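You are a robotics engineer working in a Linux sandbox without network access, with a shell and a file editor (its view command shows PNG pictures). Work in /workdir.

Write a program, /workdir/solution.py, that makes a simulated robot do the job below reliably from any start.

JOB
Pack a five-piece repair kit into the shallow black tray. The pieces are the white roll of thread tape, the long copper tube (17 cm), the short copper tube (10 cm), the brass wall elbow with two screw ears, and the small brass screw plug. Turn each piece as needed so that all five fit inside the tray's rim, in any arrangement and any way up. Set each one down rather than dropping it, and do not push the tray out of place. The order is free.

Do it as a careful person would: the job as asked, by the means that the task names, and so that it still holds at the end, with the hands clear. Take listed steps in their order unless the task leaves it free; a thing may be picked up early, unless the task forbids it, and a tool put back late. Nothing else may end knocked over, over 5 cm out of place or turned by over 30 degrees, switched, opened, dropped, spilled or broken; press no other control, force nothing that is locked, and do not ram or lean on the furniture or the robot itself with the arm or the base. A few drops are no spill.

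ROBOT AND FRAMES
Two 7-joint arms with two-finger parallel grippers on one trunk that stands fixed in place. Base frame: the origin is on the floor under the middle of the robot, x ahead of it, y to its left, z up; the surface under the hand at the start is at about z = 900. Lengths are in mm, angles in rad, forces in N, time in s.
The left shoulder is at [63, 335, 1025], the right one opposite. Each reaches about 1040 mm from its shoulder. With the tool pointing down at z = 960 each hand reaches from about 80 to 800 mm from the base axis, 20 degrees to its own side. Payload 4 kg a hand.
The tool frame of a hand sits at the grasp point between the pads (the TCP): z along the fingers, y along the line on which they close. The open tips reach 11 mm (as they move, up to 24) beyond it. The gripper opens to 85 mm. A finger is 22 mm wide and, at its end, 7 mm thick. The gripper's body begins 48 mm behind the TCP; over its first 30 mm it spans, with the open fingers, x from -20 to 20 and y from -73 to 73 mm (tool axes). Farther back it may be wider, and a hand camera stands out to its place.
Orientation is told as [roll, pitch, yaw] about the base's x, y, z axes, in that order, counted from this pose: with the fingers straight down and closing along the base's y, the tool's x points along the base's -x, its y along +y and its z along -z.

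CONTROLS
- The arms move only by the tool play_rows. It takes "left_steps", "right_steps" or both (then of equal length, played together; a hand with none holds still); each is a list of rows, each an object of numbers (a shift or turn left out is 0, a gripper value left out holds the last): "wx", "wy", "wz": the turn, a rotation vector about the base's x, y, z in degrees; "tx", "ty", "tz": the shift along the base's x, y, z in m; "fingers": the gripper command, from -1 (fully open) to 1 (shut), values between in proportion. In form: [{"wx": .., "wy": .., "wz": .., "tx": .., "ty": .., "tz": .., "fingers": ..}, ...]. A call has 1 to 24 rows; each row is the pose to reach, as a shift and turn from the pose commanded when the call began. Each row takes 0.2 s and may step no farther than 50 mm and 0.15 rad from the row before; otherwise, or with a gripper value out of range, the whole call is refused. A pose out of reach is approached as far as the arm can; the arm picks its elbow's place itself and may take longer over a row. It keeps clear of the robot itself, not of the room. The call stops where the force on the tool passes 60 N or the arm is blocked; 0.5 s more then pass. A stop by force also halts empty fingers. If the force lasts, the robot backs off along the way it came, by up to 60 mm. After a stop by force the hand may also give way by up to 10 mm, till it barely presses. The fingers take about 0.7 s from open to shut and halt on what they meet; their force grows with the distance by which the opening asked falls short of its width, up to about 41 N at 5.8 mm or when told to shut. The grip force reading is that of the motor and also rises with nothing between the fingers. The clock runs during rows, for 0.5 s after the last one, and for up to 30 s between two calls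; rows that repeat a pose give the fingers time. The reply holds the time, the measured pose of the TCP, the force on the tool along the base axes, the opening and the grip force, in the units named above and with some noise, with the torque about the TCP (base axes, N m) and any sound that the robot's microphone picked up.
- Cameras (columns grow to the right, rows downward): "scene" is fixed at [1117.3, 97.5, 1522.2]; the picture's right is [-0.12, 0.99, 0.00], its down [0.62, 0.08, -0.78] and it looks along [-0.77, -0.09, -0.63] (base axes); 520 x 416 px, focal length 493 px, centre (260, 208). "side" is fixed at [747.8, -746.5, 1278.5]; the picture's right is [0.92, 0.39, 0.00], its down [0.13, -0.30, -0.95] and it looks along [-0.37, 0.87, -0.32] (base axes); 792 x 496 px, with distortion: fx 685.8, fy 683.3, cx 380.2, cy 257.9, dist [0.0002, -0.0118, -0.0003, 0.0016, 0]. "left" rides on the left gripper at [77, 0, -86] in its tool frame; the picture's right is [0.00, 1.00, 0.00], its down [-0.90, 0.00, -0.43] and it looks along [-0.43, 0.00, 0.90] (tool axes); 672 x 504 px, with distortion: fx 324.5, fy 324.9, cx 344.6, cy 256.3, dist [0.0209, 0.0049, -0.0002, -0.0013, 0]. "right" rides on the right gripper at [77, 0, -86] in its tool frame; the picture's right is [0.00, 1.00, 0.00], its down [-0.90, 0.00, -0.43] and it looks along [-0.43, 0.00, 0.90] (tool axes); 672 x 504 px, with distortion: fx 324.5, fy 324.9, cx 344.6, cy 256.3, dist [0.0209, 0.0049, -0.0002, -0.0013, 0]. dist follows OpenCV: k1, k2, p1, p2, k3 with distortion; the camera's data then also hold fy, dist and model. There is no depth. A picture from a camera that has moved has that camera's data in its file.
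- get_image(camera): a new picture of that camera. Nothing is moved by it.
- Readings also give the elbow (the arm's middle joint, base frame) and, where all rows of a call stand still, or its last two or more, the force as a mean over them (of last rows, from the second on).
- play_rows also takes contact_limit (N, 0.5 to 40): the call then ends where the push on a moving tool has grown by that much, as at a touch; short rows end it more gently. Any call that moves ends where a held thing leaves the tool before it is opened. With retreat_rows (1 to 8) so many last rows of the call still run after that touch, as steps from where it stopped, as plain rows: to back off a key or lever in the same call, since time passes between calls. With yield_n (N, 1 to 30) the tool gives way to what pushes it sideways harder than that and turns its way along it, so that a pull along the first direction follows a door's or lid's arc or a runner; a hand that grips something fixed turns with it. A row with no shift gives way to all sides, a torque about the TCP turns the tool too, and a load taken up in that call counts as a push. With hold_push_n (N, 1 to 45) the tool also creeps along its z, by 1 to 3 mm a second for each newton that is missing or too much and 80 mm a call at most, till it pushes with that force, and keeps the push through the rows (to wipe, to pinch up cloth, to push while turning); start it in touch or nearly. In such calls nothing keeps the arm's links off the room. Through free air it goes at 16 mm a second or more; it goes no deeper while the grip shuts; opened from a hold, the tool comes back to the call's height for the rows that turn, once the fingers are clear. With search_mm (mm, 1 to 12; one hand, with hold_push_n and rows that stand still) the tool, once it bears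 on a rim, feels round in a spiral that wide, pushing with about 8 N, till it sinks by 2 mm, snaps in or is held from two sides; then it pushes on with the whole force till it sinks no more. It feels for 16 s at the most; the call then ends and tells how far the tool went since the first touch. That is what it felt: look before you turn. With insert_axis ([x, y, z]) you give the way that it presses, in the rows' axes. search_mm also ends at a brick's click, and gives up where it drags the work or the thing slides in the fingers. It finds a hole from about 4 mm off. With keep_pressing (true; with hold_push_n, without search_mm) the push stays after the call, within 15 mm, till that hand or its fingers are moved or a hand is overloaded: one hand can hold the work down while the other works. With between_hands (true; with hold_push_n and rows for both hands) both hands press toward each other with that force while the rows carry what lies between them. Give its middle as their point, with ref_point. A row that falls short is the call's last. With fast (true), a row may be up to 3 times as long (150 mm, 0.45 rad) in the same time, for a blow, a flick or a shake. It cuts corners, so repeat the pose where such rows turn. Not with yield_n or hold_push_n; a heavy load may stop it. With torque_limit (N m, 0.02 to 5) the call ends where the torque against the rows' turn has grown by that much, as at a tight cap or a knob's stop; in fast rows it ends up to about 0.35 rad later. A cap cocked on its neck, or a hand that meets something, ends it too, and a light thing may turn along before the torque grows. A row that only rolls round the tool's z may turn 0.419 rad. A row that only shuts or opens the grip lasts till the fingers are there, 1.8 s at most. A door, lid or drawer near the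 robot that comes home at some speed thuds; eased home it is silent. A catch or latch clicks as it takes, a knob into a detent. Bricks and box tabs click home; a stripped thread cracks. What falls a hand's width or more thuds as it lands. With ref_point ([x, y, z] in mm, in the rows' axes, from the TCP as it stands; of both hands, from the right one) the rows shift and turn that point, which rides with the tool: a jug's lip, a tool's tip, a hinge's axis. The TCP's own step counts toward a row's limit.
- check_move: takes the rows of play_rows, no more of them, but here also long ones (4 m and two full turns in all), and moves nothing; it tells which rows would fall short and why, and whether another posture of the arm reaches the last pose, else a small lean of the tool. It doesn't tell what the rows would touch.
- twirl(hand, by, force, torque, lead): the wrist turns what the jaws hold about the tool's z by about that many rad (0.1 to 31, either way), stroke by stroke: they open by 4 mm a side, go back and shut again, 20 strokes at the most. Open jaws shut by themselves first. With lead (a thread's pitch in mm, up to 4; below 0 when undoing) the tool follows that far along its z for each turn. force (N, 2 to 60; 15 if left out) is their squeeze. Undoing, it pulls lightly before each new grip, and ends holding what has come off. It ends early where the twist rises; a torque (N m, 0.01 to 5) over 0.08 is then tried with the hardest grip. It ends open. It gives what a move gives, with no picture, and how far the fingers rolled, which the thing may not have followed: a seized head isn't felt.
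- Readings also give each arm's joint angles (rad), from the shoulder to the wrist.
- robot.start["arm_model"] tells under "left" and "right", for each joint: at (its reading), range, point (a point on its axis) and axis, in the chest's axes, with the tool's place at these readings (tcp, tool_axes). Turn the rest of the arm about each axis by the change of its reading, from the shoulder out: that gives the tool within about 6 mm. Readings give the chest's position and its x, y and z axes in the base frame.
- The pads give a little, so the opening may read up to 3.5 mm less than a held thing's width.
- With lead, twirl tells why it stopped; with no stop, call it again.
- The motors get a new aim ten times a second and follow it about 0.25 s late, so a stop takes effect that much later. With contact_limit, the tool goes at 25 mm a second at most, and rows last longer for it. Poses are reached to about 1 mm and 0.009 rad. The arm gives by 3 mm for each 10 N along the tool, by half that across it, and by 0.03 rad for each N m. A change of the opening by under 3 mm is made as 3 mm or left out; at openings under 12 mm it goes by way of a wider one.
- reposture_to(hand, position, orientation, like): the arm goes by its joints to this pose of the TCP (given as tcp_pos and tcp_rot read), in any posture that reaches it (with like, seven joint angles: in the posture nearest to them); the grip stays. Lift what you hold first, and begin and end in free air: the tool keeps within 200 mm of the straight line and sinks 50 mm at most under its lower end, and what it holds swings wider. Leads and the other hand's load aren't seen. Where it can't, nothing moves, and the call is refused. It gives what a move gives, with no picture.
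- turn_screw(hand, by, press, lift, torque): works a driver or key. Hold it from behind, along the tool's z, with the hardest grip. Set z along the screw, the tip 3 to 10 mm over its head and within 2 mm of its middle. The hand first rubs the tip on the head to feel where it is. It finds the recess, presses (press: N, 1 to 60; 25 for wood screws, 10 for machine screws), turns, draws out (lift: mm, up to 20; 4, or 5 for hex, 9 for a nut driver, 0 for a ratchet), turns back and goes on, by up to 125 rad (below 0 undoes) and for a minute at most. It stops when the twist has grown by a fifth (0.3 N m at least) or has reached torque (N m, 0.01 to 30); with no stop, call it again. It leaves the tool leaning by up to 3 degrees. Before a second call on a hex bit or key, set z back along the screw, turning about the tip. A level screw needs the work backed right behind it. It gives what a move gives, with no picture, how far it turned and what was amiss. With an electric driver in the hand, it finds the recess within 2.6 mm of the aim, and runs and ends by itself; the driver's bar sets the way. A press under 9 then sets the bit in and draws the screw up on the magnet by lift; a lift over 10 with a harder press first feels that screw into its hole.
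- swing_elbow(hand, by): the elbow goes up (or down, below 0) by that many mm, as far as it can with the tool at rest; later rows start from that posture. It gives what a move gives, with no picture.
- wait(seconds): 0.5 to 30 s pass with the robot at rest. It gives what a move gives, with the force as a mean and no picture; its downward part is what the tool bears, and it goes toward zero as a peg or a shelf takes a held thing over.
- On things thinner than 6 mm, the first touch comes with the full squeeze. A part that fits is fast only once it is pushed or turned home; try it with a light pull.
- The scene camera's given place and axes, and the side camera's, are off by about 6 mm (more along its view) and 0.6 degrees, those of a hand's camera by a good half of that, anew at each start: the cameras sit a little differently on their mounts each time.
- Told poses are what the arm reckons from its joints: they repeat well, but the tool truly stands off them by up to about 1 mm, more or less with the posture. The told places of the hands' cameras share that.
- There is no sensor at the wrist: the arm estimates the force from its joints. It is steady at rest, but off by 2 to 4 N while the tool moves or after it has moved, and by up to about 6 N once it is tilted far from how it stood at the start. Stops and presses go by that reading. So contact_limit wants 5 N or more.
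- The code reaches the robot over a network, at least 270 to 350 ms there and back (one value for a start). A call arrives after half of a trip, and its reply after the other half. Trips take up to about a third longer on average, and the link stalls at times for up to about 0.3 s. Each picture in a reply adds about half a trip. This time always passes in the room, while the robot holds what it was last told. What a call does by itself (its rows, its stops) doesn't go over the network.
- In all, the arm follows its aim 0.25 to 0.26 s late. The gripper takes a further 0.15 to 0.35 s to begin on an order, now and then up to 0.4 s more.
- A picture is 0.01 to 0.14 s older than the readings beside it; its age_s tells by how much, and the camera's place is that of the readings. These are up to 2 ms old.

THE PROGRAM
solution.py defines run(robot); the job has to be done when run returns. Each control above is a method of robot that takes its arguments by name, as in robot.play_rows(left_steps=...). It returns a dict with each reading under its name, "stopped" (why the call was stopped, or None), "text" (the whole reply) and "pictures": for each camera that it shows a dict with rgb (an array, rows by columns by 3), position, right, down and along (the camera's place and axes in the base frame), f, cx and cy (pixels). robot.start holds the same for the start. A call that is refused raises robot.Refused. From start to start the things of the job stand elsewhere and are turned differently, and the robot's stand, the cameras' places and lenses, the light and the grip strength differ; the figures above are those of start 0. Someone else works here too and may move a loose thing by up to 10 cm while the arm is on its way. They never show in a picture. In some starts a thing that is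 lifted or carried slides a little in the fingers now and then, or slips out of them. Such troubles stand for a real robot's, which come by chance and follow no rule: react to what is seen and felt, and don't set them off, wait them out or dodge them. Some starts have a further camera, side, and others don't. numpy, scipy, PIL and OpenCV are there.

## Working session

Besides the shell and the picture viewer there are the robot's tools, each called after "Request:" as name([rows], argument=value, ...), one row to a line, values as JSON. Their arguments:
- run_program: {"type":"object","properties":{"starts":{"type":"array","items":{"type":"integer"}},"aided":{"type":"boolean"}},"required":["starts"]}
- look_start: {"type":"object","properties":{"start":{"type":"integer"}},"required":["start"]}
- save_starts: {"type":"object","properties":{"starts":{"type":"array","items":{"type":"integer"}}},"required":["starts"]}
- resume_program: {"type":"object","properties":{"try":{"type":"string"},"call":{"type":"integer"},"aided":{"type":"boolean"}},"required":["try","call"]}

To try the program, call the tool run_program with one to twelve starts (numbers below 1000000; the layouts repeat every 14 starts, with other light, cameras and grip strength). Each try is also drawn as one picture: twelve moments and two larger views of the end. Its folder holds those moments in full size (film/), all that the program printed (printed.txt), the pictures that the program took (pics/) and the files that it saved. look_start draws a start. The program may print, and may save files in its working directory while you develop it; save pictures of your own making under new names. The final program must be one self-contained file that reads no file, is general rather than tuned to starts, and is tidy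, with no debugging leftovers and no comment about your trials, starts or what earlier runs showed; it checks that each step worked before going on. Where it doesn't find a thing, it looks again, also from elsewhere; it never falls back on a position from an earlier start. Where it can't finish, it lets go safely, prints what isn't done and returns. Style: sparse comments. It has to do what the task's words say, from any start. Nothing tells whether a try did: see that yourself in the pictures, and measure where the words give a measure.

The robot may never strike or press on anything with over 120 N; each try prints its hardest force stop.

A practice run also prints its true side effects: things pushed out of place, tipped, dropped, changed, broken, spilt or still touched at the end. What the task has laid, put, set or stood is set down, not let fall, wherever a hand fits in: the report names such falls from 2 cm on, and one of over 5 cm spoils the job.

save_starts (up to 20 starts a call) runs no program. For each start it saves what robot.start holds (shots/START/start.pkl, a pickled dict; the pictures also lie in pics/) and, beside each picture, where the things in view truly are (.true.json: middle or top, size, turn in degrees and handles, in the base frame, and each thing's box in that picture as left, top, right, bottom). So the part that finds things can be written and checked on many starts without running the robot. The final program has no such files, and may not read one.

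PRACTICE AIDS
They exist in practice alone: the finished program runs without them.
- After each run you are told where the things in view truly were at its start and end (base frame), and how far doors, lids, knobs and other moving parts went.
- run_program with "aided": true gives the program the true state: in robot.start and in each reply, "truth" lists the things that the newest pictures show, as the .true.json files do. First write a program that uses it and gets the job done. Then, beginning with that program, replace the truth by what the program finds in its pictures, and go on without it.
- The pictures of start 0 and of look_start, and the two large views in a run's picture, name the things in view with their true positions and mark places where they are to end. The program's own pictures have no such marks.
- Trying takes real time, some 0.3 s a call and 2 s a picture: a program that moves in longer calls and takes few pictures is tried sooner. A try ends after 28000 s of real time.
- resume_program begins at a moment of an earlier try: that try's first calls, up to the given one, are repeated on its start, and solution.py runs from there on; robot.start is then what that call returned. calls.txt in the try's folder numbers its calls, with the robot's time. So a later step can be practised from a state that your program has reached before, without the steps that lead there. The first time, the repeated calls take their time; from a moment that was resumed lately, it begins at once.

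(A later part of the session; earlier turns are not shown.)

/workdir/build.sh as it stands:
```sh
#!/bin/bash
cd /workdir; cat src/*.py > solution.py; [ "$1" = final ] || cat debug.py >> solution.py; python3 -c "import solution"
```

```bash
cd /workdir && cat src/f_plan.py
```

```text
# ---------------------------------------------------------------- planning

# Each piece's place in the tray, in the order of packing: its middle, and the line on which the fingers close.
SLOTS = {'tape': (-45, 28.5, 0), 'elbow': (60, 31.5, 0), 'plug': (62, -40, 0),
         'short tube': (-41, -31, np.pi / 2), 'long tube': (1, -10.5, np.pi / 2)}
PITCHES = (0.0, 0.15, -0.15, 0.3, -0.3, 0.42, 0.54)
RELEASE = 7.0
LEAST_ROOM = 2.0


@dataclass
class Grip:
    """A way to pinch a piece: the point between the pads, the height of the tips and the closing line."""
    middle: np.ndarray
    tips: float
    closing: float
    width: float
    offset: float
    overlap: float

    def aim(self, yaw, pitch):
        z = self.tips + tip_depth(self.width) * np.cos(pitch) + 11 * abs(np.sin(pitch))
        back = (z - self.middle[2]) * np.tan(pitch)
        return np.array([self.middle[0] + back * np.cos(yaw), self.middle[1] + back * np.sin(yaw), z, yaw, pitch])


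def pinch(piece, closing, offset, rise):
    """The piece's width between fingers that reach down to rise over its underside, and the grip if it holds."""
    axes = flat_frame(*piece.pose[:2, 3], 0, closing - np.pi / 2)
    points = moved(np.linalg.inv(axes) @ piece.pose, piece.points)
    band = points[np.abs(points[:, 0] - offset) < 12]
    tips = band[:, 2].min(initial=np.inf) + rise
    band = band[band[:, 2] > tips - 2]
    if len(band) == 0:
        return np.inf, None
    low, high = band[:, 1].min(), band[:, 1].max()
    one, other = band[band[:, 1] < low + 0.8][:, ::2], band[band[:, 1] > high - 0.8][:, ::2]
    opposed = one[cKDTree(other).query(one)[0] < 2.5]
    if high - low > 66 or len(opposed) == 0:
        return high - low, None
    x, z = (opposed.min(axis=0) + opposed.max(axis=0)) / 2
    overlap = opposed[:, 1].max() - tips
    middle = moved(axes, np.array([offset, (low + high) / 2, z]))
    return high - low, Grip(middle, tips, closing, high - low, offset, overlap) if abs(x - offset) < 6 and overlap > 4.5 else None


def grips_on(piece):
    """The pinches in which the piece won't turn, taken as low as it allows."""
    closings = heading(piece.pose[:, 0]) + np.arange(60) * np.pi / 60
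    grips = {}
    for offset, rise in itertools.product(piece.grip_offsets, (2.5, 7.0, 23.5)):
        widths, found = zip(*[pinch(piece, closing, offset, rise) for closing in closings])
        for k, grip in enumerate(found):
            if grip and grip.width < min(widths[(k + n) % 60] for n in (-2, -1, 1, 2)) + 0.4:
                grips.setdefault((offset, k), grip)
    return list(grips.values())


@dataclass
class Pick:
    arm: Arm
    grip: Grip
    aim: np.ndarray
    opening: float
    merit: float


def picks_of(piece, arms, world):
    """The best pick for each arm and each way in which the piece can sit in the hand."""
    relief, best = Relief(world, piece.pose[:3, 3], piece), {}
    for grip, arm, flip, pitch in itertools.product(grips_on(piece), arms, (-1, 1), PITCHES):
        aim = arm.unwound(grip.aim(grip.closing + flip * np.pi / 2, pitch))
        slack = min(arm.slack(aim), arm.slack(raised(aim, 70)))
        if slack < 0 or grip.overlap - 11 * abs(np.sin(pitch)) < 4:
            continue
        for spare in (12, 7):
            hand = np.r_[hand_points(round(grip.width + spare)), hand_points(round(grip.width))]
            room = relief.clearance(moved(tool_frame(aim), hand))[0]
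            merit = min(room, 10) + 0.5 * spare + 0.03 * min(slack, 40) - max(10 * pitch, -16 * pitch) - 0.02 * abs(grip.offset) \
                - 0.3 * abs(aim[3] - arm.aim[3]) + 0.3 * min(grip.overlap, 18)
            kind = (arm, pitch, grip.offset * flip, round(grip.width / 3))
            if room >= LEAST_ROOM and (kind not in best or merit > best[kind].merit):
                best[kind] = Pick(arm, grip, aim, grip.width + spare, merit)
            if room >= 10:
                break
    return list(best.values())


@dataclass
class Goal:
    """Where a piece may be set down: at one of some spots, with the fingers closing along one of some lines."""
    piece: Piece
    relief: Relief
    support: float
    spots: np.ndarray
    costs: np.ndarray
    closings: np.ndarray
    wanted_room: float = 3.5
    least_room: float = LEAST_ROOM
    leeway: float = np.inf

    def best(self, arm, held, pitch, width):
        """The merit and aim of the best way to set the piece down; held is its pose in the tool's frame.

        For the sake of reach, a spot may be taken that is worse than the best by leeway.
        """
        best = (-np.inf, None)
        for closing, flip in itertools.product(self.closings, (-1, 1)):
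            if flip < 0 and best[0] > self.wanted_room - 0.3:
                break
            aim = np.array([0, 0, 0, closing + flip * np.pi / 2, pitch])
            body = moved(tool_frame(aim) @ held, self.piece.sparse)
            axes = flat_frame(0, 0, 0, self.closings[0])[:2, :2]
            middle = axes @ ((body[:, :2] @ axes).min(axis=0) + (body[:, :2] @ axes).max(axis=0)) / 2
            aim[:3] = *-middle, self.support - body[:, 2].min()
            footprint = np.c_[body[:, :2] - middle, np.full(len(body), self.support)]
            hand = moved(tool_frame(aim), hand_points(round(width + RELEASE)))
            room = self.relief.clearance(np.r_[footprint, hand], self.spots)
            merits = np.where(room < self.least_room, -np.inf, np.minimum(room, self.wanted_room) - self.costs)
            for k in np.argsort(-merits):
                if merits[k] <= max(best[0] - 0.3, merits.max() - self.leeway):
                    break
                there = arm.unwound(aim + (*self.spots[k], 0, 0, 0))
                slack = min(arm.slack(there), arm.slack(raised(there, 50)))
                if slack > 0:
                    best = max(best, (merits[k] + 0.01 * min(slack - 30, 0), there), key=lambda option: option[0])
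                    break
        return best


def spots_round(centre, reach, step):
    return box(*[np.arange(-reach, reach + 1, step)] * 2, [0]) + centre


def level_pitch(piece, held, pitch):
    """The pitch at which the held piece lies most nearly at rest."""
    pitches = pitch + np.linspace(-0.4, 0.4, 81)
    heights = [piece.height_of_origin(tool_frame((0, 0, 0, 0, p)) @ held) for p in pitches]
    return float(np.clip(pitches[np.argmin(heights)], -0.4, 0.6))


def route(world, arm, goal, points, step):
    """Aims that lead the points (in the tool's frame) to a goal, low and round what stands high."""
    ceiling, ground = world.ceiling(), world.ground()
    start, options = arm.aim, []
    normal = np.array([start[1] - goal[1], goal[0] - start[0], 0, 0, 0])
    length = np.linalg.norm(normal)
    detours = [start + (goal - start) * share + normal / length * side for share in (0.25, 0.5, 0.75)
               for side in (-180, -120, -60, 60, 120, 180) if world.held and length > 120]
    for via in [(start + goal) / 2] + [via for via in detours if arm.slack(via) > 20]:
        aims = spaced([start, via, goal], step)
        needed = np.array([aim[2] + (ceiling[world.grid.index(p)] - p[:, 2]).max()
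                           for aim in aims for p in [moved(tool_frame(aim), points)]])
        cost = np.linalg.norm(np.diff(aims[:, :2], axis=0), axis=1).sum() \
            + step * (0.1 * np.sum(needed - needed.min()) + 3 * np.sum(~ground[world.grid.index(aims)]))
        if not world.held:
            needed = np.maximum(needed + 15, aims[:, 2])
        needed[[0, -1]] = np.maximum(needed[[0, -1]], (start[2], goal[2]))
        apart = np.abs(np.subtract.outer(*[np.arange(len(aims))] * 2))
        aims[:, 2] = (needed - 0.8 * step * np.maximum(apart - 1, 0)).max(axis=1)
        options.append((cost, aims))
    return min(options, key=lambda option: option[0])[1]


def viewpoints(world, arms, target, distance):
    """Arms and aims for a stereo look at a target, the handiest first."""
    ceiling, options = world.ceiling(), []
    for arm, yaw, pitch in itertools.product(arms, np.arange(16) * np.pi / 8, (0.25, 0.45, 0.7)):
        tool = tool_frame((0, 0, 0, yaw, pitch))
        middle = arm.unwound(np.r_[target - moved(tool, CAMERA + distance * SIGHT), yaw, pitch])
        ends = [aside(middle, side * BASELINE / 2) for side in (-1, 1)]
        hand = np.concatenate([moved(tool_frame(end), hand_points(85)) for end in ends])
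        lift = max((ceiling[world.grid.index(hand)] - hand[:, 2]).max() + 15, 0)
        slack = min(arm.slack(raised(end, lift)) for end in ends)
        if slack > 0:
            cost = lift + 100 * abs(pitch - 0.45) + 15 * abs(middle[3] - arm.aim[3]) - min(slack, 40) \
                + 0.1 * np.linalg.norm(middle[:3] - arm.aim[:3]) + 0.3 * np.linalg.norm(target - arm.shoulder)
            options.append((cost, arm, raised(ends[0], lift)))
    return [option[1:] for option in sorted(options, key=lambda option: option[0])]
```

```bash
cd /workdir && cat src/g_job.py debug.py
```

```text
# ---------------------------------------------------------------- the job

# Aims of the left arm; those of the right arm mirror them.
STATIONS = ((540, 330, 1190, 1.57, 0.45), (360, 300, 1190, 3.14, 0.45), (680, 270, 1200, 3.14, 0.65))
MORE_STATIONS = ((560, 120, 1180, 2.6, 0.5), (690, 480, 1180, 3.6, 0.7), (420, 520, 1180, 4.2, 0.45))
PARKED = (340, 560, 1160, 3.14, 0.0)
HOVER = 42.0
MOST_TRIES = 7


class Packer:
    def __init__(self, robot):
        self.robot, self.world = robot, World()
        self.arms = Arm(robot, 'left'), Arm(robot, 'right')
        self.pieces = sorted(self.world.pieces, key=lambda piece: list(SLOTS).index(piece.name))
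        self.mirror = None
        self.carrier = self.held_pose = self.held_width = None

    def pack(self):
        self.first_survey()
        for _ in range(MOST_TRIES * len(self.pieces)):
            piece = self.next_piece()
            if piece is None:
                break
            piece.tries += 1
            try:
                self.transfer(piece)
            except (Setback, self.robot.Refused) as setback:
                print(f'{piece.name}: {setback}')
                self.free_hand()
        for arm in self.arms:
            self.attempt(self.park, arm)
        missing = [piece.name for piece in self.pieces if not self.world.is_inside(piece)]
        print(f"Not done: {', '.join(missing)} not seen lying in the tray." if missing else 'All five pieces are in the tray.')

    def attempt(self, step, *arguments):
        try:
            return step(*arguments)
        except (Setback, self.robot.Refused) as setback:
            print(setback)

    def next_piece(self):
        """The long tube comes last, since it leaves the fingers no room for the short one."""
        left = [piece for piece in self.pieces
                if piece.tries < MOST_TRIES and not (piece.set_down and self.world.is_inside(piece))]
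        if any(piece.name == 'short tube' for piece in left):
            left = [piece for piece in left if piece.name != 'long tube' or self.world.over_tray(self.place_of(piece))]
        return min(left, key=lambda piece: piece.tries // 3, default=None)

    @staticmethod
    def place_of(piece):
        return np.zeros(3) if piece.pose is None else piece.pose[:3, 3]

    # Moving about

    def way(self, arm, goal, gap=None):
        piece = self.world.held
        points = np.concatenate([hand_points(round(g)) for g in (arm.gap, gap or arm.gap)])[::2]
        if piece:
            points = np.r_[points, moved(self.held_pose, piece.sparse)]
        return route(self.world, arm, goal, points, 16.0 if piece else 32.0)

    def travel(self, arm, goal, gap=None, onward=()):
        """Go over to the goal, or above it, if the arm will also get through the onward aims from there."""
        for may_unwind in (not self.world.held, False):
            aims = self.way(arm, goal, gap)
            if arm.reaches([*aims, *(spaced([aims[-1], *onward], 32.0) if onward else ())]):
                return arm.rise_and_follow(aims, gap)
            if not may_unwind:
                break
            self.unwind(arm)
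        arm.missed.append(onward[-1] if onward and arm.reaches(aims) else goal)
        raise Setback(f'the {arm.name} arm does not reach there')

    def unwind(self, arm):
        """Give an arm whose joints have come near their ends a fresh posture, where it has room to swing."""
        goal = self.mirrored(arm, PARKED)
        for _ in range(4):
            self.attempt(arm.rise_and_follow, self.way(arm, goal))
            if np.linalg.norm(arm.aim[:2] - goal[:2]) < 30:
                return arm.fresh_posture()

    def mirrored(self, arm, aim):
        return np.array(aim) * (1, arm.side, 1, arm.side, 1)

    def park(self, arm):
        goal = self.mirrored(arm, PARKED)
        if np.linalg.norm(arm.aim[:2] - goal[:2]) > 30:
            self.travel(arm, goal, 85)

    def make_way_for(self, arm):
        self.park(self.arms[arm is self.arms[0]])

    # Looking

    def sweep(self, stations):
        return [pair for station in stations for arm in self.arms for pair in self.attempt(self.visit, arm, station) or ()]

    def visit(self, arm, station):
        other = self.arms[arm is self.arms[0]]
        if abs(other.aim[1] - station[1] * arm.side) < 320:
            self.park(other)
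        self.travel(arm, aside(self.mirrored(arm, station), -BASELINE / 2), 85)
        return [arm.look_twice()]

    def first_survey(self):
        at_start = [arm.view_of(self.robot.start['pictures'][arm.name]) for arm in self.arms]
        pairs = self.sweep(STATIONS)
        views = at_start + [view for pair in pairs for view in pair]
        self.world.bench = calibrate(views, [arm.fix for arm in self.arms])
        for arm in self.arms:
            own = [view for view in views if view.fix is arm.fix]
            arm.cast = colour_cast(own)
            for view in own:
                view.chroma -= arm.cast
        self.world.take_in(pairs, at_start)

    def look_at(self, target, distance, variant=0):
        options = viewpoints(self.world, self.arms, np.r_[target[:2], self.world.bench + 10], distance)
        if not options:
            return
        arm, aim = options[3 * variant % len(options)]
        self.make_way_for(arm)
        self.travel(arm, aim, 85)
        self.world.take_in([arm.look_twice()])

    def locate(self, thing, name, distance, variant=0):
        """Look closely at a piece or the tray; if it isn't there, look round it and then everywhere."""
        def round_about():
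            if thing.pose is not None:
                self.look_at(thing.pose[:3, 3], 310, variant + 1)

        searches = [round_about, lambda: self.world.take_in(self.sweep(STATIONS)),
                    lambda: self.world.take_in(self.sweep(MORE_STATIONS))]
        for _ in range(6):
            if thing.pose is not None and (thing.found or len(searches) == 3):
                expected = thing.pose[:3, 3].copy()
                self.look_at(expected, distance, variant)
                if thing.found and np.linalg.norm(thing.pose[:3, 3] - expected) < 40:
                    return
            if not thing.found:
                if not searches:
                    break
                searches.pop(0)()
        raise Setback(f'the {name} was not found')

    # Choosing

    def slot_of(self, piece):
        """A piece's place in the tray. The layout is mirrored so that the tubes come near the left arm."""
        tray = self.world.tray.pose
        if self.mirror is None:
            self.mirror = np.where(moved(np.linalg.inv(tray), self.arms[0].shoulder)[:2] > 0, -1, 1)
        u, v, closing = SLOTS[piece.name]
        return moved(tray, np.r_[self.mirror * (u, v), 0]), heading(tray[:, 0]) + closing

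    def slot_goal(self, piece):
        world, (slot, closing) = self.world, self.slot_of(piece)
        floor, reserved, turns = world.bench + Tray.FLOOR, [], np.zeros(1)
        if not isinstance(piece, Tube):
            turns = np.array([0, 1, -1, 2, -2, 3, -3, 4, -4, 5, -5, 6]) * np.pi / 12
            reserved = [part for tube in self.pieces if isinstance(tube, Tube) and not world.is_inside(tube)
                        for part in tube.parts_at(tube.laid(tube.rests[0], *self.slot_of(tube)[0][:2],
                                                            heading(world.tray.pose[:, 0]), floor))]
        spots = spots_round(slot, 9, 1.0)
        return Goal(piece, Relief(world, slot, piece, reserved=reserved), floor, spots[:, :2],
                    0.08 * np.linalg.norm(spots - slot, axis=1), closing + turns, leeway=0.2)

    def tray_goal(self, piece):
        world, (slot, closing) = self.world, self.slot_of(piece)
        centre = world.tray.pose[:3, 3]
        spots = spots_round(centre, 105, 3.0)
        spots = spots[world.tray.beyond_wall(spots) < -9]
        return Goal(piece, Relief(world, centre, piece, 280), world.bench + Tray.FLOOR, spots[:, :2],
                    0.005 * np.linalg.norm(spots - slot, axis=1), closing + np.arange(12) * np.pi / 12)

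    def bench_goal(self, piece, next_arm=None):
        world = self.world
        centre = world.tray.pose[:3, 3]
        spots = spots_round(centre, 330, 15.0)
        spots = spots[(world.tray.beyond_wall(spots) > 30) & world.ground()[world.grid.index(spots)]]
        if next_arm:
            spots = spots[np.linalg.norm((spots - next_arm.shoulder)[:, :2], axis=1) < 620]
        return Goal(piece, Relief(world, centre, piece, 500, 2.0, ground_only=True), world.bench, spots[:, :2],
                    0.02 * np.linalg.norm(spots - centre, axis=1), np.arange(4) * np.pi / 4, 28.0, 10.0)

    def strays(self, piece):
        """The other pieces in the tray that lie away from their places."""
        return [other for other in self.world.others(piece) if self.world.over_tray(other.pose[:3, 3])
                and (other.leans or np.linalg.norm((other.pose[:3, 3] - self.slot_of(other)[0])[:2]) > 5.5)]

    def choose(self, piece, picks, goal):
        best = (-np.inf, None, None)
        for pick in sorted(picks, key=lambda pick: -pick.merit):
            if pick.merit + 2 * goal.wanted_room < best[0] or (best[1] and goal.leeway > 1):
                break
            held = np.linalg.inv(tool_frame(pick.aim)) @ piece.pose
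            merit, aim = goal.best(pick.arm, held, level_pitch(piece, held, pick.aim[4]), pick.grip.width)
            best = max(best, (pick.merit + 2 * merit, pick, aim), key=lambda option: option[0])
        return best[1:]

    def plan(self, piece):
        """The pick, the kind of goal and the aim there: into the tray if possible, else to a better spot."""
        world = self.world
        picks = picks_of(piece, self.arms, world)
        host = min(self.arms, key=lambda arm: np.linalg.norm(arm.shoulder - world.tray.pose[:3, 3]))
        in_tray = world.over_tray(piece.pose[:3, 3])
        goals = [self.slot_goal]
        if not in_tray and not any(pick.arm is host and abs(pick.aim[4]) < 0.2 for pick in picks):
            goals.append(functools.partial(self.bench_goal, next_arm=host))
        strays = [other for other in self.strays(piece) if other.set_down and other.tries < 3]
        if not strays:
            goals += [self.tray_goal, self.bench_goal][:1 + in_tray]
        for make_goal in goals:
            pick, aim = self.choose(piece, picks, make_goal(piece))
            if pick:
                return pick, make_goal, aim
        piece.set_down = world.is_inside(piece)
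        for other in strays:
            other.set_down = False
            piece.tries += 1
        raise Setback('there is no room to set it down' if picks else 'there is no room to take it')

    # Handling

    def transfer(self, piece):
        if not self.world.tray.found:
            self.locate(self.world.tray, 'tray', 230)
        self.locate(piece, piece.name, 190, piece.tries - 1)
        pick, make_goal, aim = self.plan(piece)
        self.make_way_for(pick.arm)
        self.travel(pick.arm, raised(pick.aim, HOVER), pick.opening, [pick.aim, raised(pick.aim, 50), raised(aim, 50), aim])
        self.take(piece, pick)
        self.put(piece, make_goal, aim)
        if piece.set_down:
            self.locate(self.world.tray, 'tray', 230)
            if not piece.seen:
                self.locate(piece, piece.name, 210)

    def take(self, piece, pick):
        world, arm = self.world, pick.arm
        self.confirm(piece, arm, 6)
        grip = min(grips_on(piece) or [pick.grip], key=lambda grip: np.linalg.norm(grip.middle - pick.grip.middle)
                   + 50 * abs(wrapped(grip.closing - pick.grip.closing, np.pi)))
        aim = grip.aim(pick.aim[3] + wrapped(grip.closing - pick.grip.closing, np.pi), pick.aim[4])
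        if arm.feel_down(aim, 4) > 2.5:
            raise Setback('the fingers met something on the way down')
        self.confirm(piece, arm, 5)
        arm.set_fingers(0)
        if not arm.holds(grip.width):
            gap = arm.gap
            arm.set_fingers(max(pick.opening, gap + RELEASE))
            raise Setback(f'the fingers closed to {gap:.0f} mm')
        world.held, piece.set_down = piece, False
        self.carrier, self.held_width = arm, max(grip.width, arm.gap)
        self.held_pose = np.linalg.inv(tool_frame(arm.aim)) @ piece.pose
        self.held_pose[1, 3] = (np.linalg.inv(tool_frame(aim)) @ piece.pose)[1, 3]

    def confirm(self, piece, arm, tolerance):
        """Check from where the hand stands that the piece still lies there, and refine its pose."""
        evidence = Evidence(piece, [arm.look()], piece.pose, self.world.others(piece))
        if evidence.in_sight < 0.25:
            return
        pose = evidence.fit(piece.pose, step=2.0)
        if evidence.quality(pose) < GOOD_MATCH - 0.1 or np.linalg.norm((pose - piece.pose)[:3, 3]) > tolerance:
            piece.found = False
            raise Setback('it is no longer where it was seen')
        if evidence.in_sight > 0.6:
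            piece.pose = pose

    def check_grip(self):
        if not self.carrier.holds(self.held_width):
            raise Setback('it has left the fingers')

    def look_in_hand(self):
        """Follow a piece that has slid down, or swung, in the fingers. Returns the view with the piece masked."""
        piece, view = self.world.held, self.carrier.look()
        expected = view.tool @ self.held_pose
        evidence = Evidence(piece, [view], expected, self.world.others(piece))
        pads = view.tool @ frame((0, 0, self.held_pose[2, 3]))
        swings = np.linspace(-0.6, 0.6, 31) if isinstance(piece, Tube) else [0]
        options = [frame((0, 0, -drop)) @ pads @ frame(rotvec=(0, swing, 0)) @ np.linalg.inv(pads) @ expected
                   for swing in swings for drop in range(0, 6 if isinstance(piece, Tube) else 22, 2)]
        pose = max(options, key=lambda option: evidence.overlap(option) + evidence.coverage(option))
        if evidence.coverage(pose) > max(evidence.coverage(expected) + 0.06, 0.75):
            self.held_pose = np.linalg.inv(view.tool) @ pose
        view.clear &= cv2.dilate(view.silhouette(piece.parts_at(view.tool @ self.held_pose)), disc(6)) == 0
        return view

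    def put(self, piece, make_goal, aim):
        world, arm = self.world, self.carrier
        for _ in range(4):
            self.travel(arm, raised(aim, HOVER - 6))
            self.check_grip()
            self.check_tray(self.look_in_hand())
            goal, before = make_goal(piece), aim
            goal.least_room /= 2
            aim = goal.best(arm, self.held_pose, level_pitch(piece, self.held_pose, arm.aim[4]), self.held_width)[1]
            if aim is None:
                raise Setback('there is no room to set it down')
            if np.linalg.norm((aim - before) * (1, 1, 0.5, 60, 60)) < 12:
                break
        in_tray = goal.support > world.bench
        left = arm.feel_down(raised(aim, -8), 18) - 8
        self.check_grip()
        if left > (13 if in_tray else 25):
            raise Setback('it does not come down')
        self.let_go(in_tray)

    def check_tray(self, view):
        """Refine the tray's pose from a view over it; the tray may have been moved meanwhile."""
        tray = self.world.tray
        pose, contrast, in_sight = tray.fit([view], tray.pose, 0)
        if in_sight > 0.25 and self.world.over_tray(view.tool[:3, 3]):
            if contrast < 0.5 * GOOD_RIM:
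                tray.found = False
                raise Setback('the tray is no longer where it was seen')
            if in_sight > 0.45:
                tray.pose = pose

    def let_go(self, in_tray):
        piece, arm = self.world.held, self.carrier
        piece.pose = tool_frame(arm.aim) @ self.held_pose
        piece.leans, piece.seen, piece.set_down = False, False, in_tray
        self.world.held = None
        arm.set_fingers(self.held_width + RELEASE)
        arm.go(raised(arm.aim, HOVER), step=12.0)

    def free_hand(self):
        """After a setback: note where a lost piece may lie, or set a held one down on the bench."""
        piece, arm = self.world.held, self.carrier
        if piece and arm.holds(self.held_width):
            self.attempt(self.put_aside, piece)
        if self.world.held and arm.holds(self.held_width):
            self.attempt(self.put_straight_down)
        if self.world.held:
            piece.pose = piece.laid(piece.rests[0], *arm.aim[:2], arm.aim[3], self.world.bench)
            piece.found, self.world.held = False, None

    def put_aside(self, piece):
        aim = self.bench_goal(piece).best(self.carrier, self.held_pose, self.carrier.aim[4], self.held_width)[1]
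        if aim is not None:
            self.put(piece, self.bench_goal, aim)

    def put_straight_down(self):
        aim = self.carrier.aim
        self.carrier.feel_down(np.r_[aim[:2], self.world.bench + 10, aim[3:]], 0)
        self.let_go(False)


def run(robot):
    Packer(robot).pack()


# ================= debug harness (not part of the final program)
import time as _time
np.set_printoptions(suppress=True, precision=1, linewidth=170)
_NAMES={'roll of thread tape':'tape','long copper tube':'long tube','short copper tube':'short tube','hex brass wall elbow':'elbow','brass test plug':'plug','tube tray':'tray'}
_T={}; _N=[0,0.0]
_F=[]
def _log(*a):
    if not _F: _F.append(open('log.txt','w'))
    _print(f'[{_N[0]} t{_N[1]:.0f}]',*a,file=_F[0],flush=True)
_print=print
def print(*a): _print(*a); _log('PRINT',*a)
def _wrap(cls,name,after=None,before=None):
    f=getattr(cls,name)
    def g(self,*a,**k):
        if before: before(self,*a,**k)
        r=f(self,*a,**k)
        if after: after(self,r,*a,**k)
        return r
    setattr(cls,name,g)
def _err(name,pose):
    if name not in _T or pose is None: return ''
    t=_T[name]; c=pose[:3,3]+(pose[:3,:3]@(0,2.6,1.7) if name=='elbow' else pose[:3,2]*1.6 if name=='plug' else (0,0,11) if name=='tray' else 0)
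    return f" err{c-t['centre']} tilt{t.get('tilt')}"
class _Robot:
    def __init__(s,r): s.r=r; s.start=r.start; s.Refused=r.Refused; s.note(r.start)
    def note(s,r):
        _N[1]=r.get('time',_N[1])
        if r.get('truth'):
            tr=r['truth']; tr=tr['things'] if isinstance(tr,dict) else tr
            for t in tr:
                if t['name'] in _NAMES and 'centre' in t: _T[_NAMES[t['name']]]=t
        snd=[l for l in r.get('text','').split('\n') if 'sound' in l or 'heard' in l]
        if snd: _log('SOUND',snd)
        return r
    def call(s,name,k):
        _N[0]+=1; t=_time.time(); r=getattr(s.r,name)(**k); _RT[name]=_RT.get(name,0)+_time.time()-t
        _REC.append((name,k,{a:b for a,b in r.items() if a!='pictures'})); return s.note(r)
    def play_rows(s,**k): return s.call('play_rows',k)
    def get_image(s,**k): return s.call('get_image',k)
    def check_move(s,**k):
        r=s.call('check_move',k)
        if 'every row' not in r['text']: _log('CHECK',r['text'][:300])
        return r
    def reposture_to(s,**k):
        r=s.call('reposture_to',k); _log('REPOSTURE',k['like'],r[k['hand']+'_joint angles']); return r
_REC=[]; _RT={}
def _a(x): return None if x is None else f'{x[:3]} y{x[3]:.2f} p{x[4]:.2f}'
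_wrap(Packer,'transfer',before=lambda s,p:_log('==',p.name,'try',p.tries))
_wrap(Packer,'plan',lambda s,r,p:_log('plan',r[0].arm.name,_a(r[0].aim),f'w{r[0].grip.width:.1f} open{r[0].opening:.0f} off{r[0].grip.offset} m{r[0].merit:.1f}','->',getattr(r[1],'__name__','relay'),_a(r[2]),_err(p.name,p.pose)))
_wrap(Packer,'confirm',lambda s,r,p,a,t:_log('confirm',_Q[0],_err(p.name,p.pose)))
_wrap(Packer,'take',lambda s,r,p,k:_log('took gap',k.arm.gap,'held',s.held_pose[:3,3],'rel',_rel(s)))
_wrap(Packer,'look_in_hand',lambda s,r:_log('in hand',f'cov{_C[-1]:.2f}->{_C[-2]:.2f}',s.held_pose[:3,3],'rel',_rel(s),'gap',s.carrier.gap,_err(s.world.held.name,r.tool@s.held_pose)))
_wrap(Arm,'feel_down',lambda s,r,a,w:_log(f'felt left {r:.1f}',_a(s.aim),s.reading['stopped'] and 'touch',s.read('wrist_force'),'j',s.read('joint angles')))
_wrap(Arm,'play',lambda s,r,*a,**k:r and not k and _log('STOP',r,_a(s.aim)))
_Q=['']; _M={}
def _q(s,r,p): _Q[0]=f'q{r:.2f} vis{s.in_sight:.2f}'
_wrap(Evidence,'quality',_q)
def _m(s,r,p,e,n): _M[p.name]=max(_M.get(p.name,0),r[0])
_wrap(World,'match',_m)
def _tf(s,r,v,p,reach):
    if len(v)==1: _log(f'tray c{r[1]:.2f} vis{r[2]:.2f}',(r[0]-p)[:2,3],_err('tray',r[0]))
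    else: _M['tray']=max(_M.get('tray',0),r[1])
_wrap(Tray,'fit',_tf)
def _ti(s,r,*a):
    inv=np.linalg.inv(s.tray.pose) if s.tray.pose is not None else np.eye(4)
    _log('seen',f"tray c{_M.get('tray',0):.2f}{'' if s.tray.found else ' LOST'};",'; '.join(p.name+f' q{_M.get(p.name,0):.2f}'+(' LOST' if not p.found else (' LEANS' if p.leans else '')+(' fallen' if p.pose[2,2]<.99 else '')+(f' uv{(inv@p.pose)[:2,3]}' if s.over_tray(p.pose[:3,3]) else f' {p.pose[:3,3].round()}')) for p in s.pieces if p.name in _M or not p.found)); _M.clear()
_wrap(World,'take_in',_ti)
_C=[]
_wrap(Evidence,'coverage',lambda s,r,p:_C.append(r))
def _rel(s):
    t=_T.get(s.world.held.name)
    return '' if t is None else moved(np.linalg.inv(tool_frame(s.carrier.aim)),np.array(t['centre'],float))
def run(robot):
    t=_time.time()
    try: Packer(_Robot(robot)).pack()
    finally:
        print('real',round(_time.time()-t),'cpu',round(_time.process_time()),{k:round(v) for k,v in _RT.items()})
        import json
        if not hasattr(robot,'replay'): json.dump(({a:b for a,b in robot.start.items() if a!='pictures'},_REC),open('rec.txt','w'),default=lambda o:o.tolist())
```

```bash
cd /workdir && cat t11.py && time python3 t11.py 2>&1 | tail -60
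```

```text
from off import *
class R:
    Refused=RuntimeError
for run in sorted(glob.glob('runs/006*')):
    st=int(run.split('start')[1]); r=R(); r.start=pickle.load(open(f'shots/{st}/start.pkl','rb'))
    V,m,b=pickle.load(open(run+'/V.pkl','rb')); P=S.Packer(r); w=P.world; w.bench=b; pairs=[]
    for h in m:
        W=[v for v in V if h in v.name]; pairs+=[W[1:3],W[3:5],W[5:7]]
    w.take_in(pairs,V[:2]); print(run,P.arms[0].aim,P.arms[1].aim)
    for p in P.pieces:
        t=time.time()
        try: pick,g,aim=P.plan(p)
        except S.Setback as e: print(p.name,e); continue
        vp=S.viewpoints(w,P.arms,p.pose[:3,3],190)
        print(p.name,len(S.grips_on(p)),pick.arm.name,pick.aim,round(pick.grip.width,1),pick.grip.offset,round(pick.merit,1),getattr(g,'__name__','relay'),aim,vp[0][0].name,vp[0][1],round(time.time()-t,1))
        p.pose=S.tool_frame(aim)@np.linalg.inv(S.tool_frame(pick.aim))@p.pose; print('    uv',(np.linalg.inv(w.tray.pose)@p.pose)[:3,3])
runs/006_start0 [ 364.8   94.1 1142.8    0.     0. ] [ 389.4 -244.7 1131.3    0.     0. ]
tape 60 right [570.87 -40.96 923.39  -0.73   0.  ] 52.6 0 20.7 slot_goal [ 424.3  -131.36  927.39   -3.07    0.  ] right [535.24 -61.64 987.24  -1.96   0.45] 0.8
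    uv [ 45.07 -27.5   11.5 ]
elbow 12 left [552.29 156.27 932.55   1.7    0.15] 27.7 0 20.6 slot_goal [ 437.13 -235.8   936.55    3.21    0.15] left [593.22 161.   992.87   0.79   0.45] 0.9
    uv [-60. -34.  18.]
plug 60 right [ 746.99 -149.39  929.31   -2.65    0.3 ] 18.9 0 17.1 slot_goal [ 359.85 -243.16  933.31   -3.07    0.3 ] right [ 711.75 -151.88 1006.35   -2.36    0.45] 1.0
    uv [-62.13  38.    15.4 ]
short tube 3 left [578.48 223.03 927.23   3.36   0.  ] 15.9 0 18.8 slot_goal [ 369.14 -139.37  931.23    1.64    0.  ] left [614.09 243.77 986.87   1.18   0.45] 0.3
    uv [40.8  28.01 12.  ]
long tube 3 left [383.41  70.91 927.23   1.35   0.  ] 15.9 -25 18.9 slot_goal [ 392.25 -204.82  931.23    1.64    0.  ] left [428.73  84.72 986.87   0.39   0.45] 1.2
    uv [-1.07  9.5  12.  ]
runs/006_start13 [ 358.2  113.  1170.1   -0.     0. ] [ 336.9 -166.4 1214.8   -0.    -0. ]
tape 60 left [358.06 222.13 923.46   0.52   0.  ] 52.6 0 20.8 slot_goal [ 334.33 -113.72  927.46    0.77    0.  ] left [398.89 227.61 986.43   0.79   0.45] 0.7
    uv [45.02 27.09 11.5 ]
elbow 12 left [462.54 198.01 931.24   2.1    0.  ] 27.7 0 22.0 slot_goal [ 406.14 -190.38  935.24    0.77    0.  ] left [503.36 203.49 992.93   0.79   0.45] 0.3
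    uv [-60.  29.  18.]
plug 60 right [ 614.65 -383.46  927.21   -1.47    0.  ] 18.9 0 22.2 slot_goal [ 457.02 -143.73  931.21   -2.37    0.  ] right [ 589.65 -416.2   990.33   -1.57    0.45] 0.6
    uv [-62.  -40.   15.4]
short tube 3 left [476.22 510.57 927.29   2.32   0.  ] 15.9 0 19.1 slot_goal [377.84 -78.08 931.29   2.34   0.  ] left [501.17 543.27 986.93   1.57   0.45] 0.3
    uv [ 40.26 -28.89  12.  ]
long tube 3 left [333.89  65.76 927.29   0.91   0.  ] 15.9 -25 19.1 slot_goal [ 410.82 -139.42  931.29    2.34    0.  ] left [389.1   74.9  986.93   0.39   0.45] 1.1
    uv [-1.72 -9.8  12.  ]
runs/006_start6 [ 418.5  190.2 1148.6    0.     0. ] [ 437.2 -142.7 1087.4   -0.     0. ]
tape 60 left [623.66  71.02 925.62   1.28   0.15] 52.4 0 19.1 slot_goal [ 478.67 -186.89  929.62    2.27    0.15] left [633.54 108.5  987.15   1.96   0.45] 1.6
    uv [-46.53 -27.22  11.5 ]
elbow 12 left [574.72 183.92 933.33   3.14   0.15] 27.7 0 20.2 slot_goal [ 562.57 -121.14  937.33    2.27    0.15] left [611.09 204.6  993.65   1.18   0.45] 1.0
    uv [ 60. -29.  18.]
plug 60 right [ 854.14 -159.69  930.12   -2.85    0.54] 19.0 0 15.7 slot_goal [526.11 -74.51 934.12  -0.87   0.54] right [ 811.69 -132.09  980.51   -3.14    0.7 ] 0.3
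    uv [62.  40.  15.4]
short tube 3 left [436.41 462.74 928.02   1.32   0.  ] 15.9 0 19.4 slot_goal [ 449.13 -142.63  932.02    0.7     0.  ] left [461.34 495.5  987.65   1.57   0.45] 0.3
    uv [-40.75  28.18  12.  ]
long tube 3 left [488.94  52.07 928.02   1.28   0.  ] 15.9 -25 19.0 slot_goal [ 513.57 -113.22  932.02    3.84    0.  ] left [536.81  81.53 987.65   0.79   0.45] 0.8
    uv [ 2.53  9.22 12.  ]
runs/006_start7 [ 331.2  178.8 1194.2    0.     0. ] [ 341.  -158.9 1176.5    0.     0. ]
tape 60 left [394.96 228.24 923.17   0.56   0.  ] 52.6 0 20.8 slot_goal [507.37 -65.18 927.17   3.14   0.  ] left [435.79 233.72 986.14   0.79   0.45] 0.7
    uv [ 45.  -27.5  11.5]
elbow 12 left [568.59 221.85 932.33   3.32   0.15] 27.7 0 20.1 slot_goal [ 508.1  -170.18  936.33    3.14    0.15] left [604.95 242.66 992.64   1.18   0.45] 1.1
    uv [-60. -29.  18.]
plug 60 right [ 691.32 -413.2   926.92   -1.82    0.  ] 18.9 0 21.6 slot_goal [ 439.84 -172.16  930.92   -3.14    0.  ] right [ 655.7  -433.88  990.04   -1.96    0.45] 0.5
    uv [-62.   40.   15.4]
short tube 3 left [573.6  384.95 927.01   3.75   0.  ] 15.9 0 18.7 slot_goal [450.93 -69.17 931.01   4.71   0.  ] left [609.18 405.68 986.64   1.18   0.45] 0.3
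    uv [41. 29. 12.]
long tube 3 right [378.79  99.29 927.01  -0.76   0.  ] 15.9 25 19.1 slot_goal [ 470.29 -136.17  931.01   -4.71    0.  ] left [436.74  71.52 986.64   0.39   0.45] 0.6
    uv [-1.   9.5 12. ]
real	0m47.873s
user	0m51.238s
sys	0m2.414s
```

```bash
cd /workdir && ./build.sh && wc -l solution.py
```

```text
1576 solution.py
```

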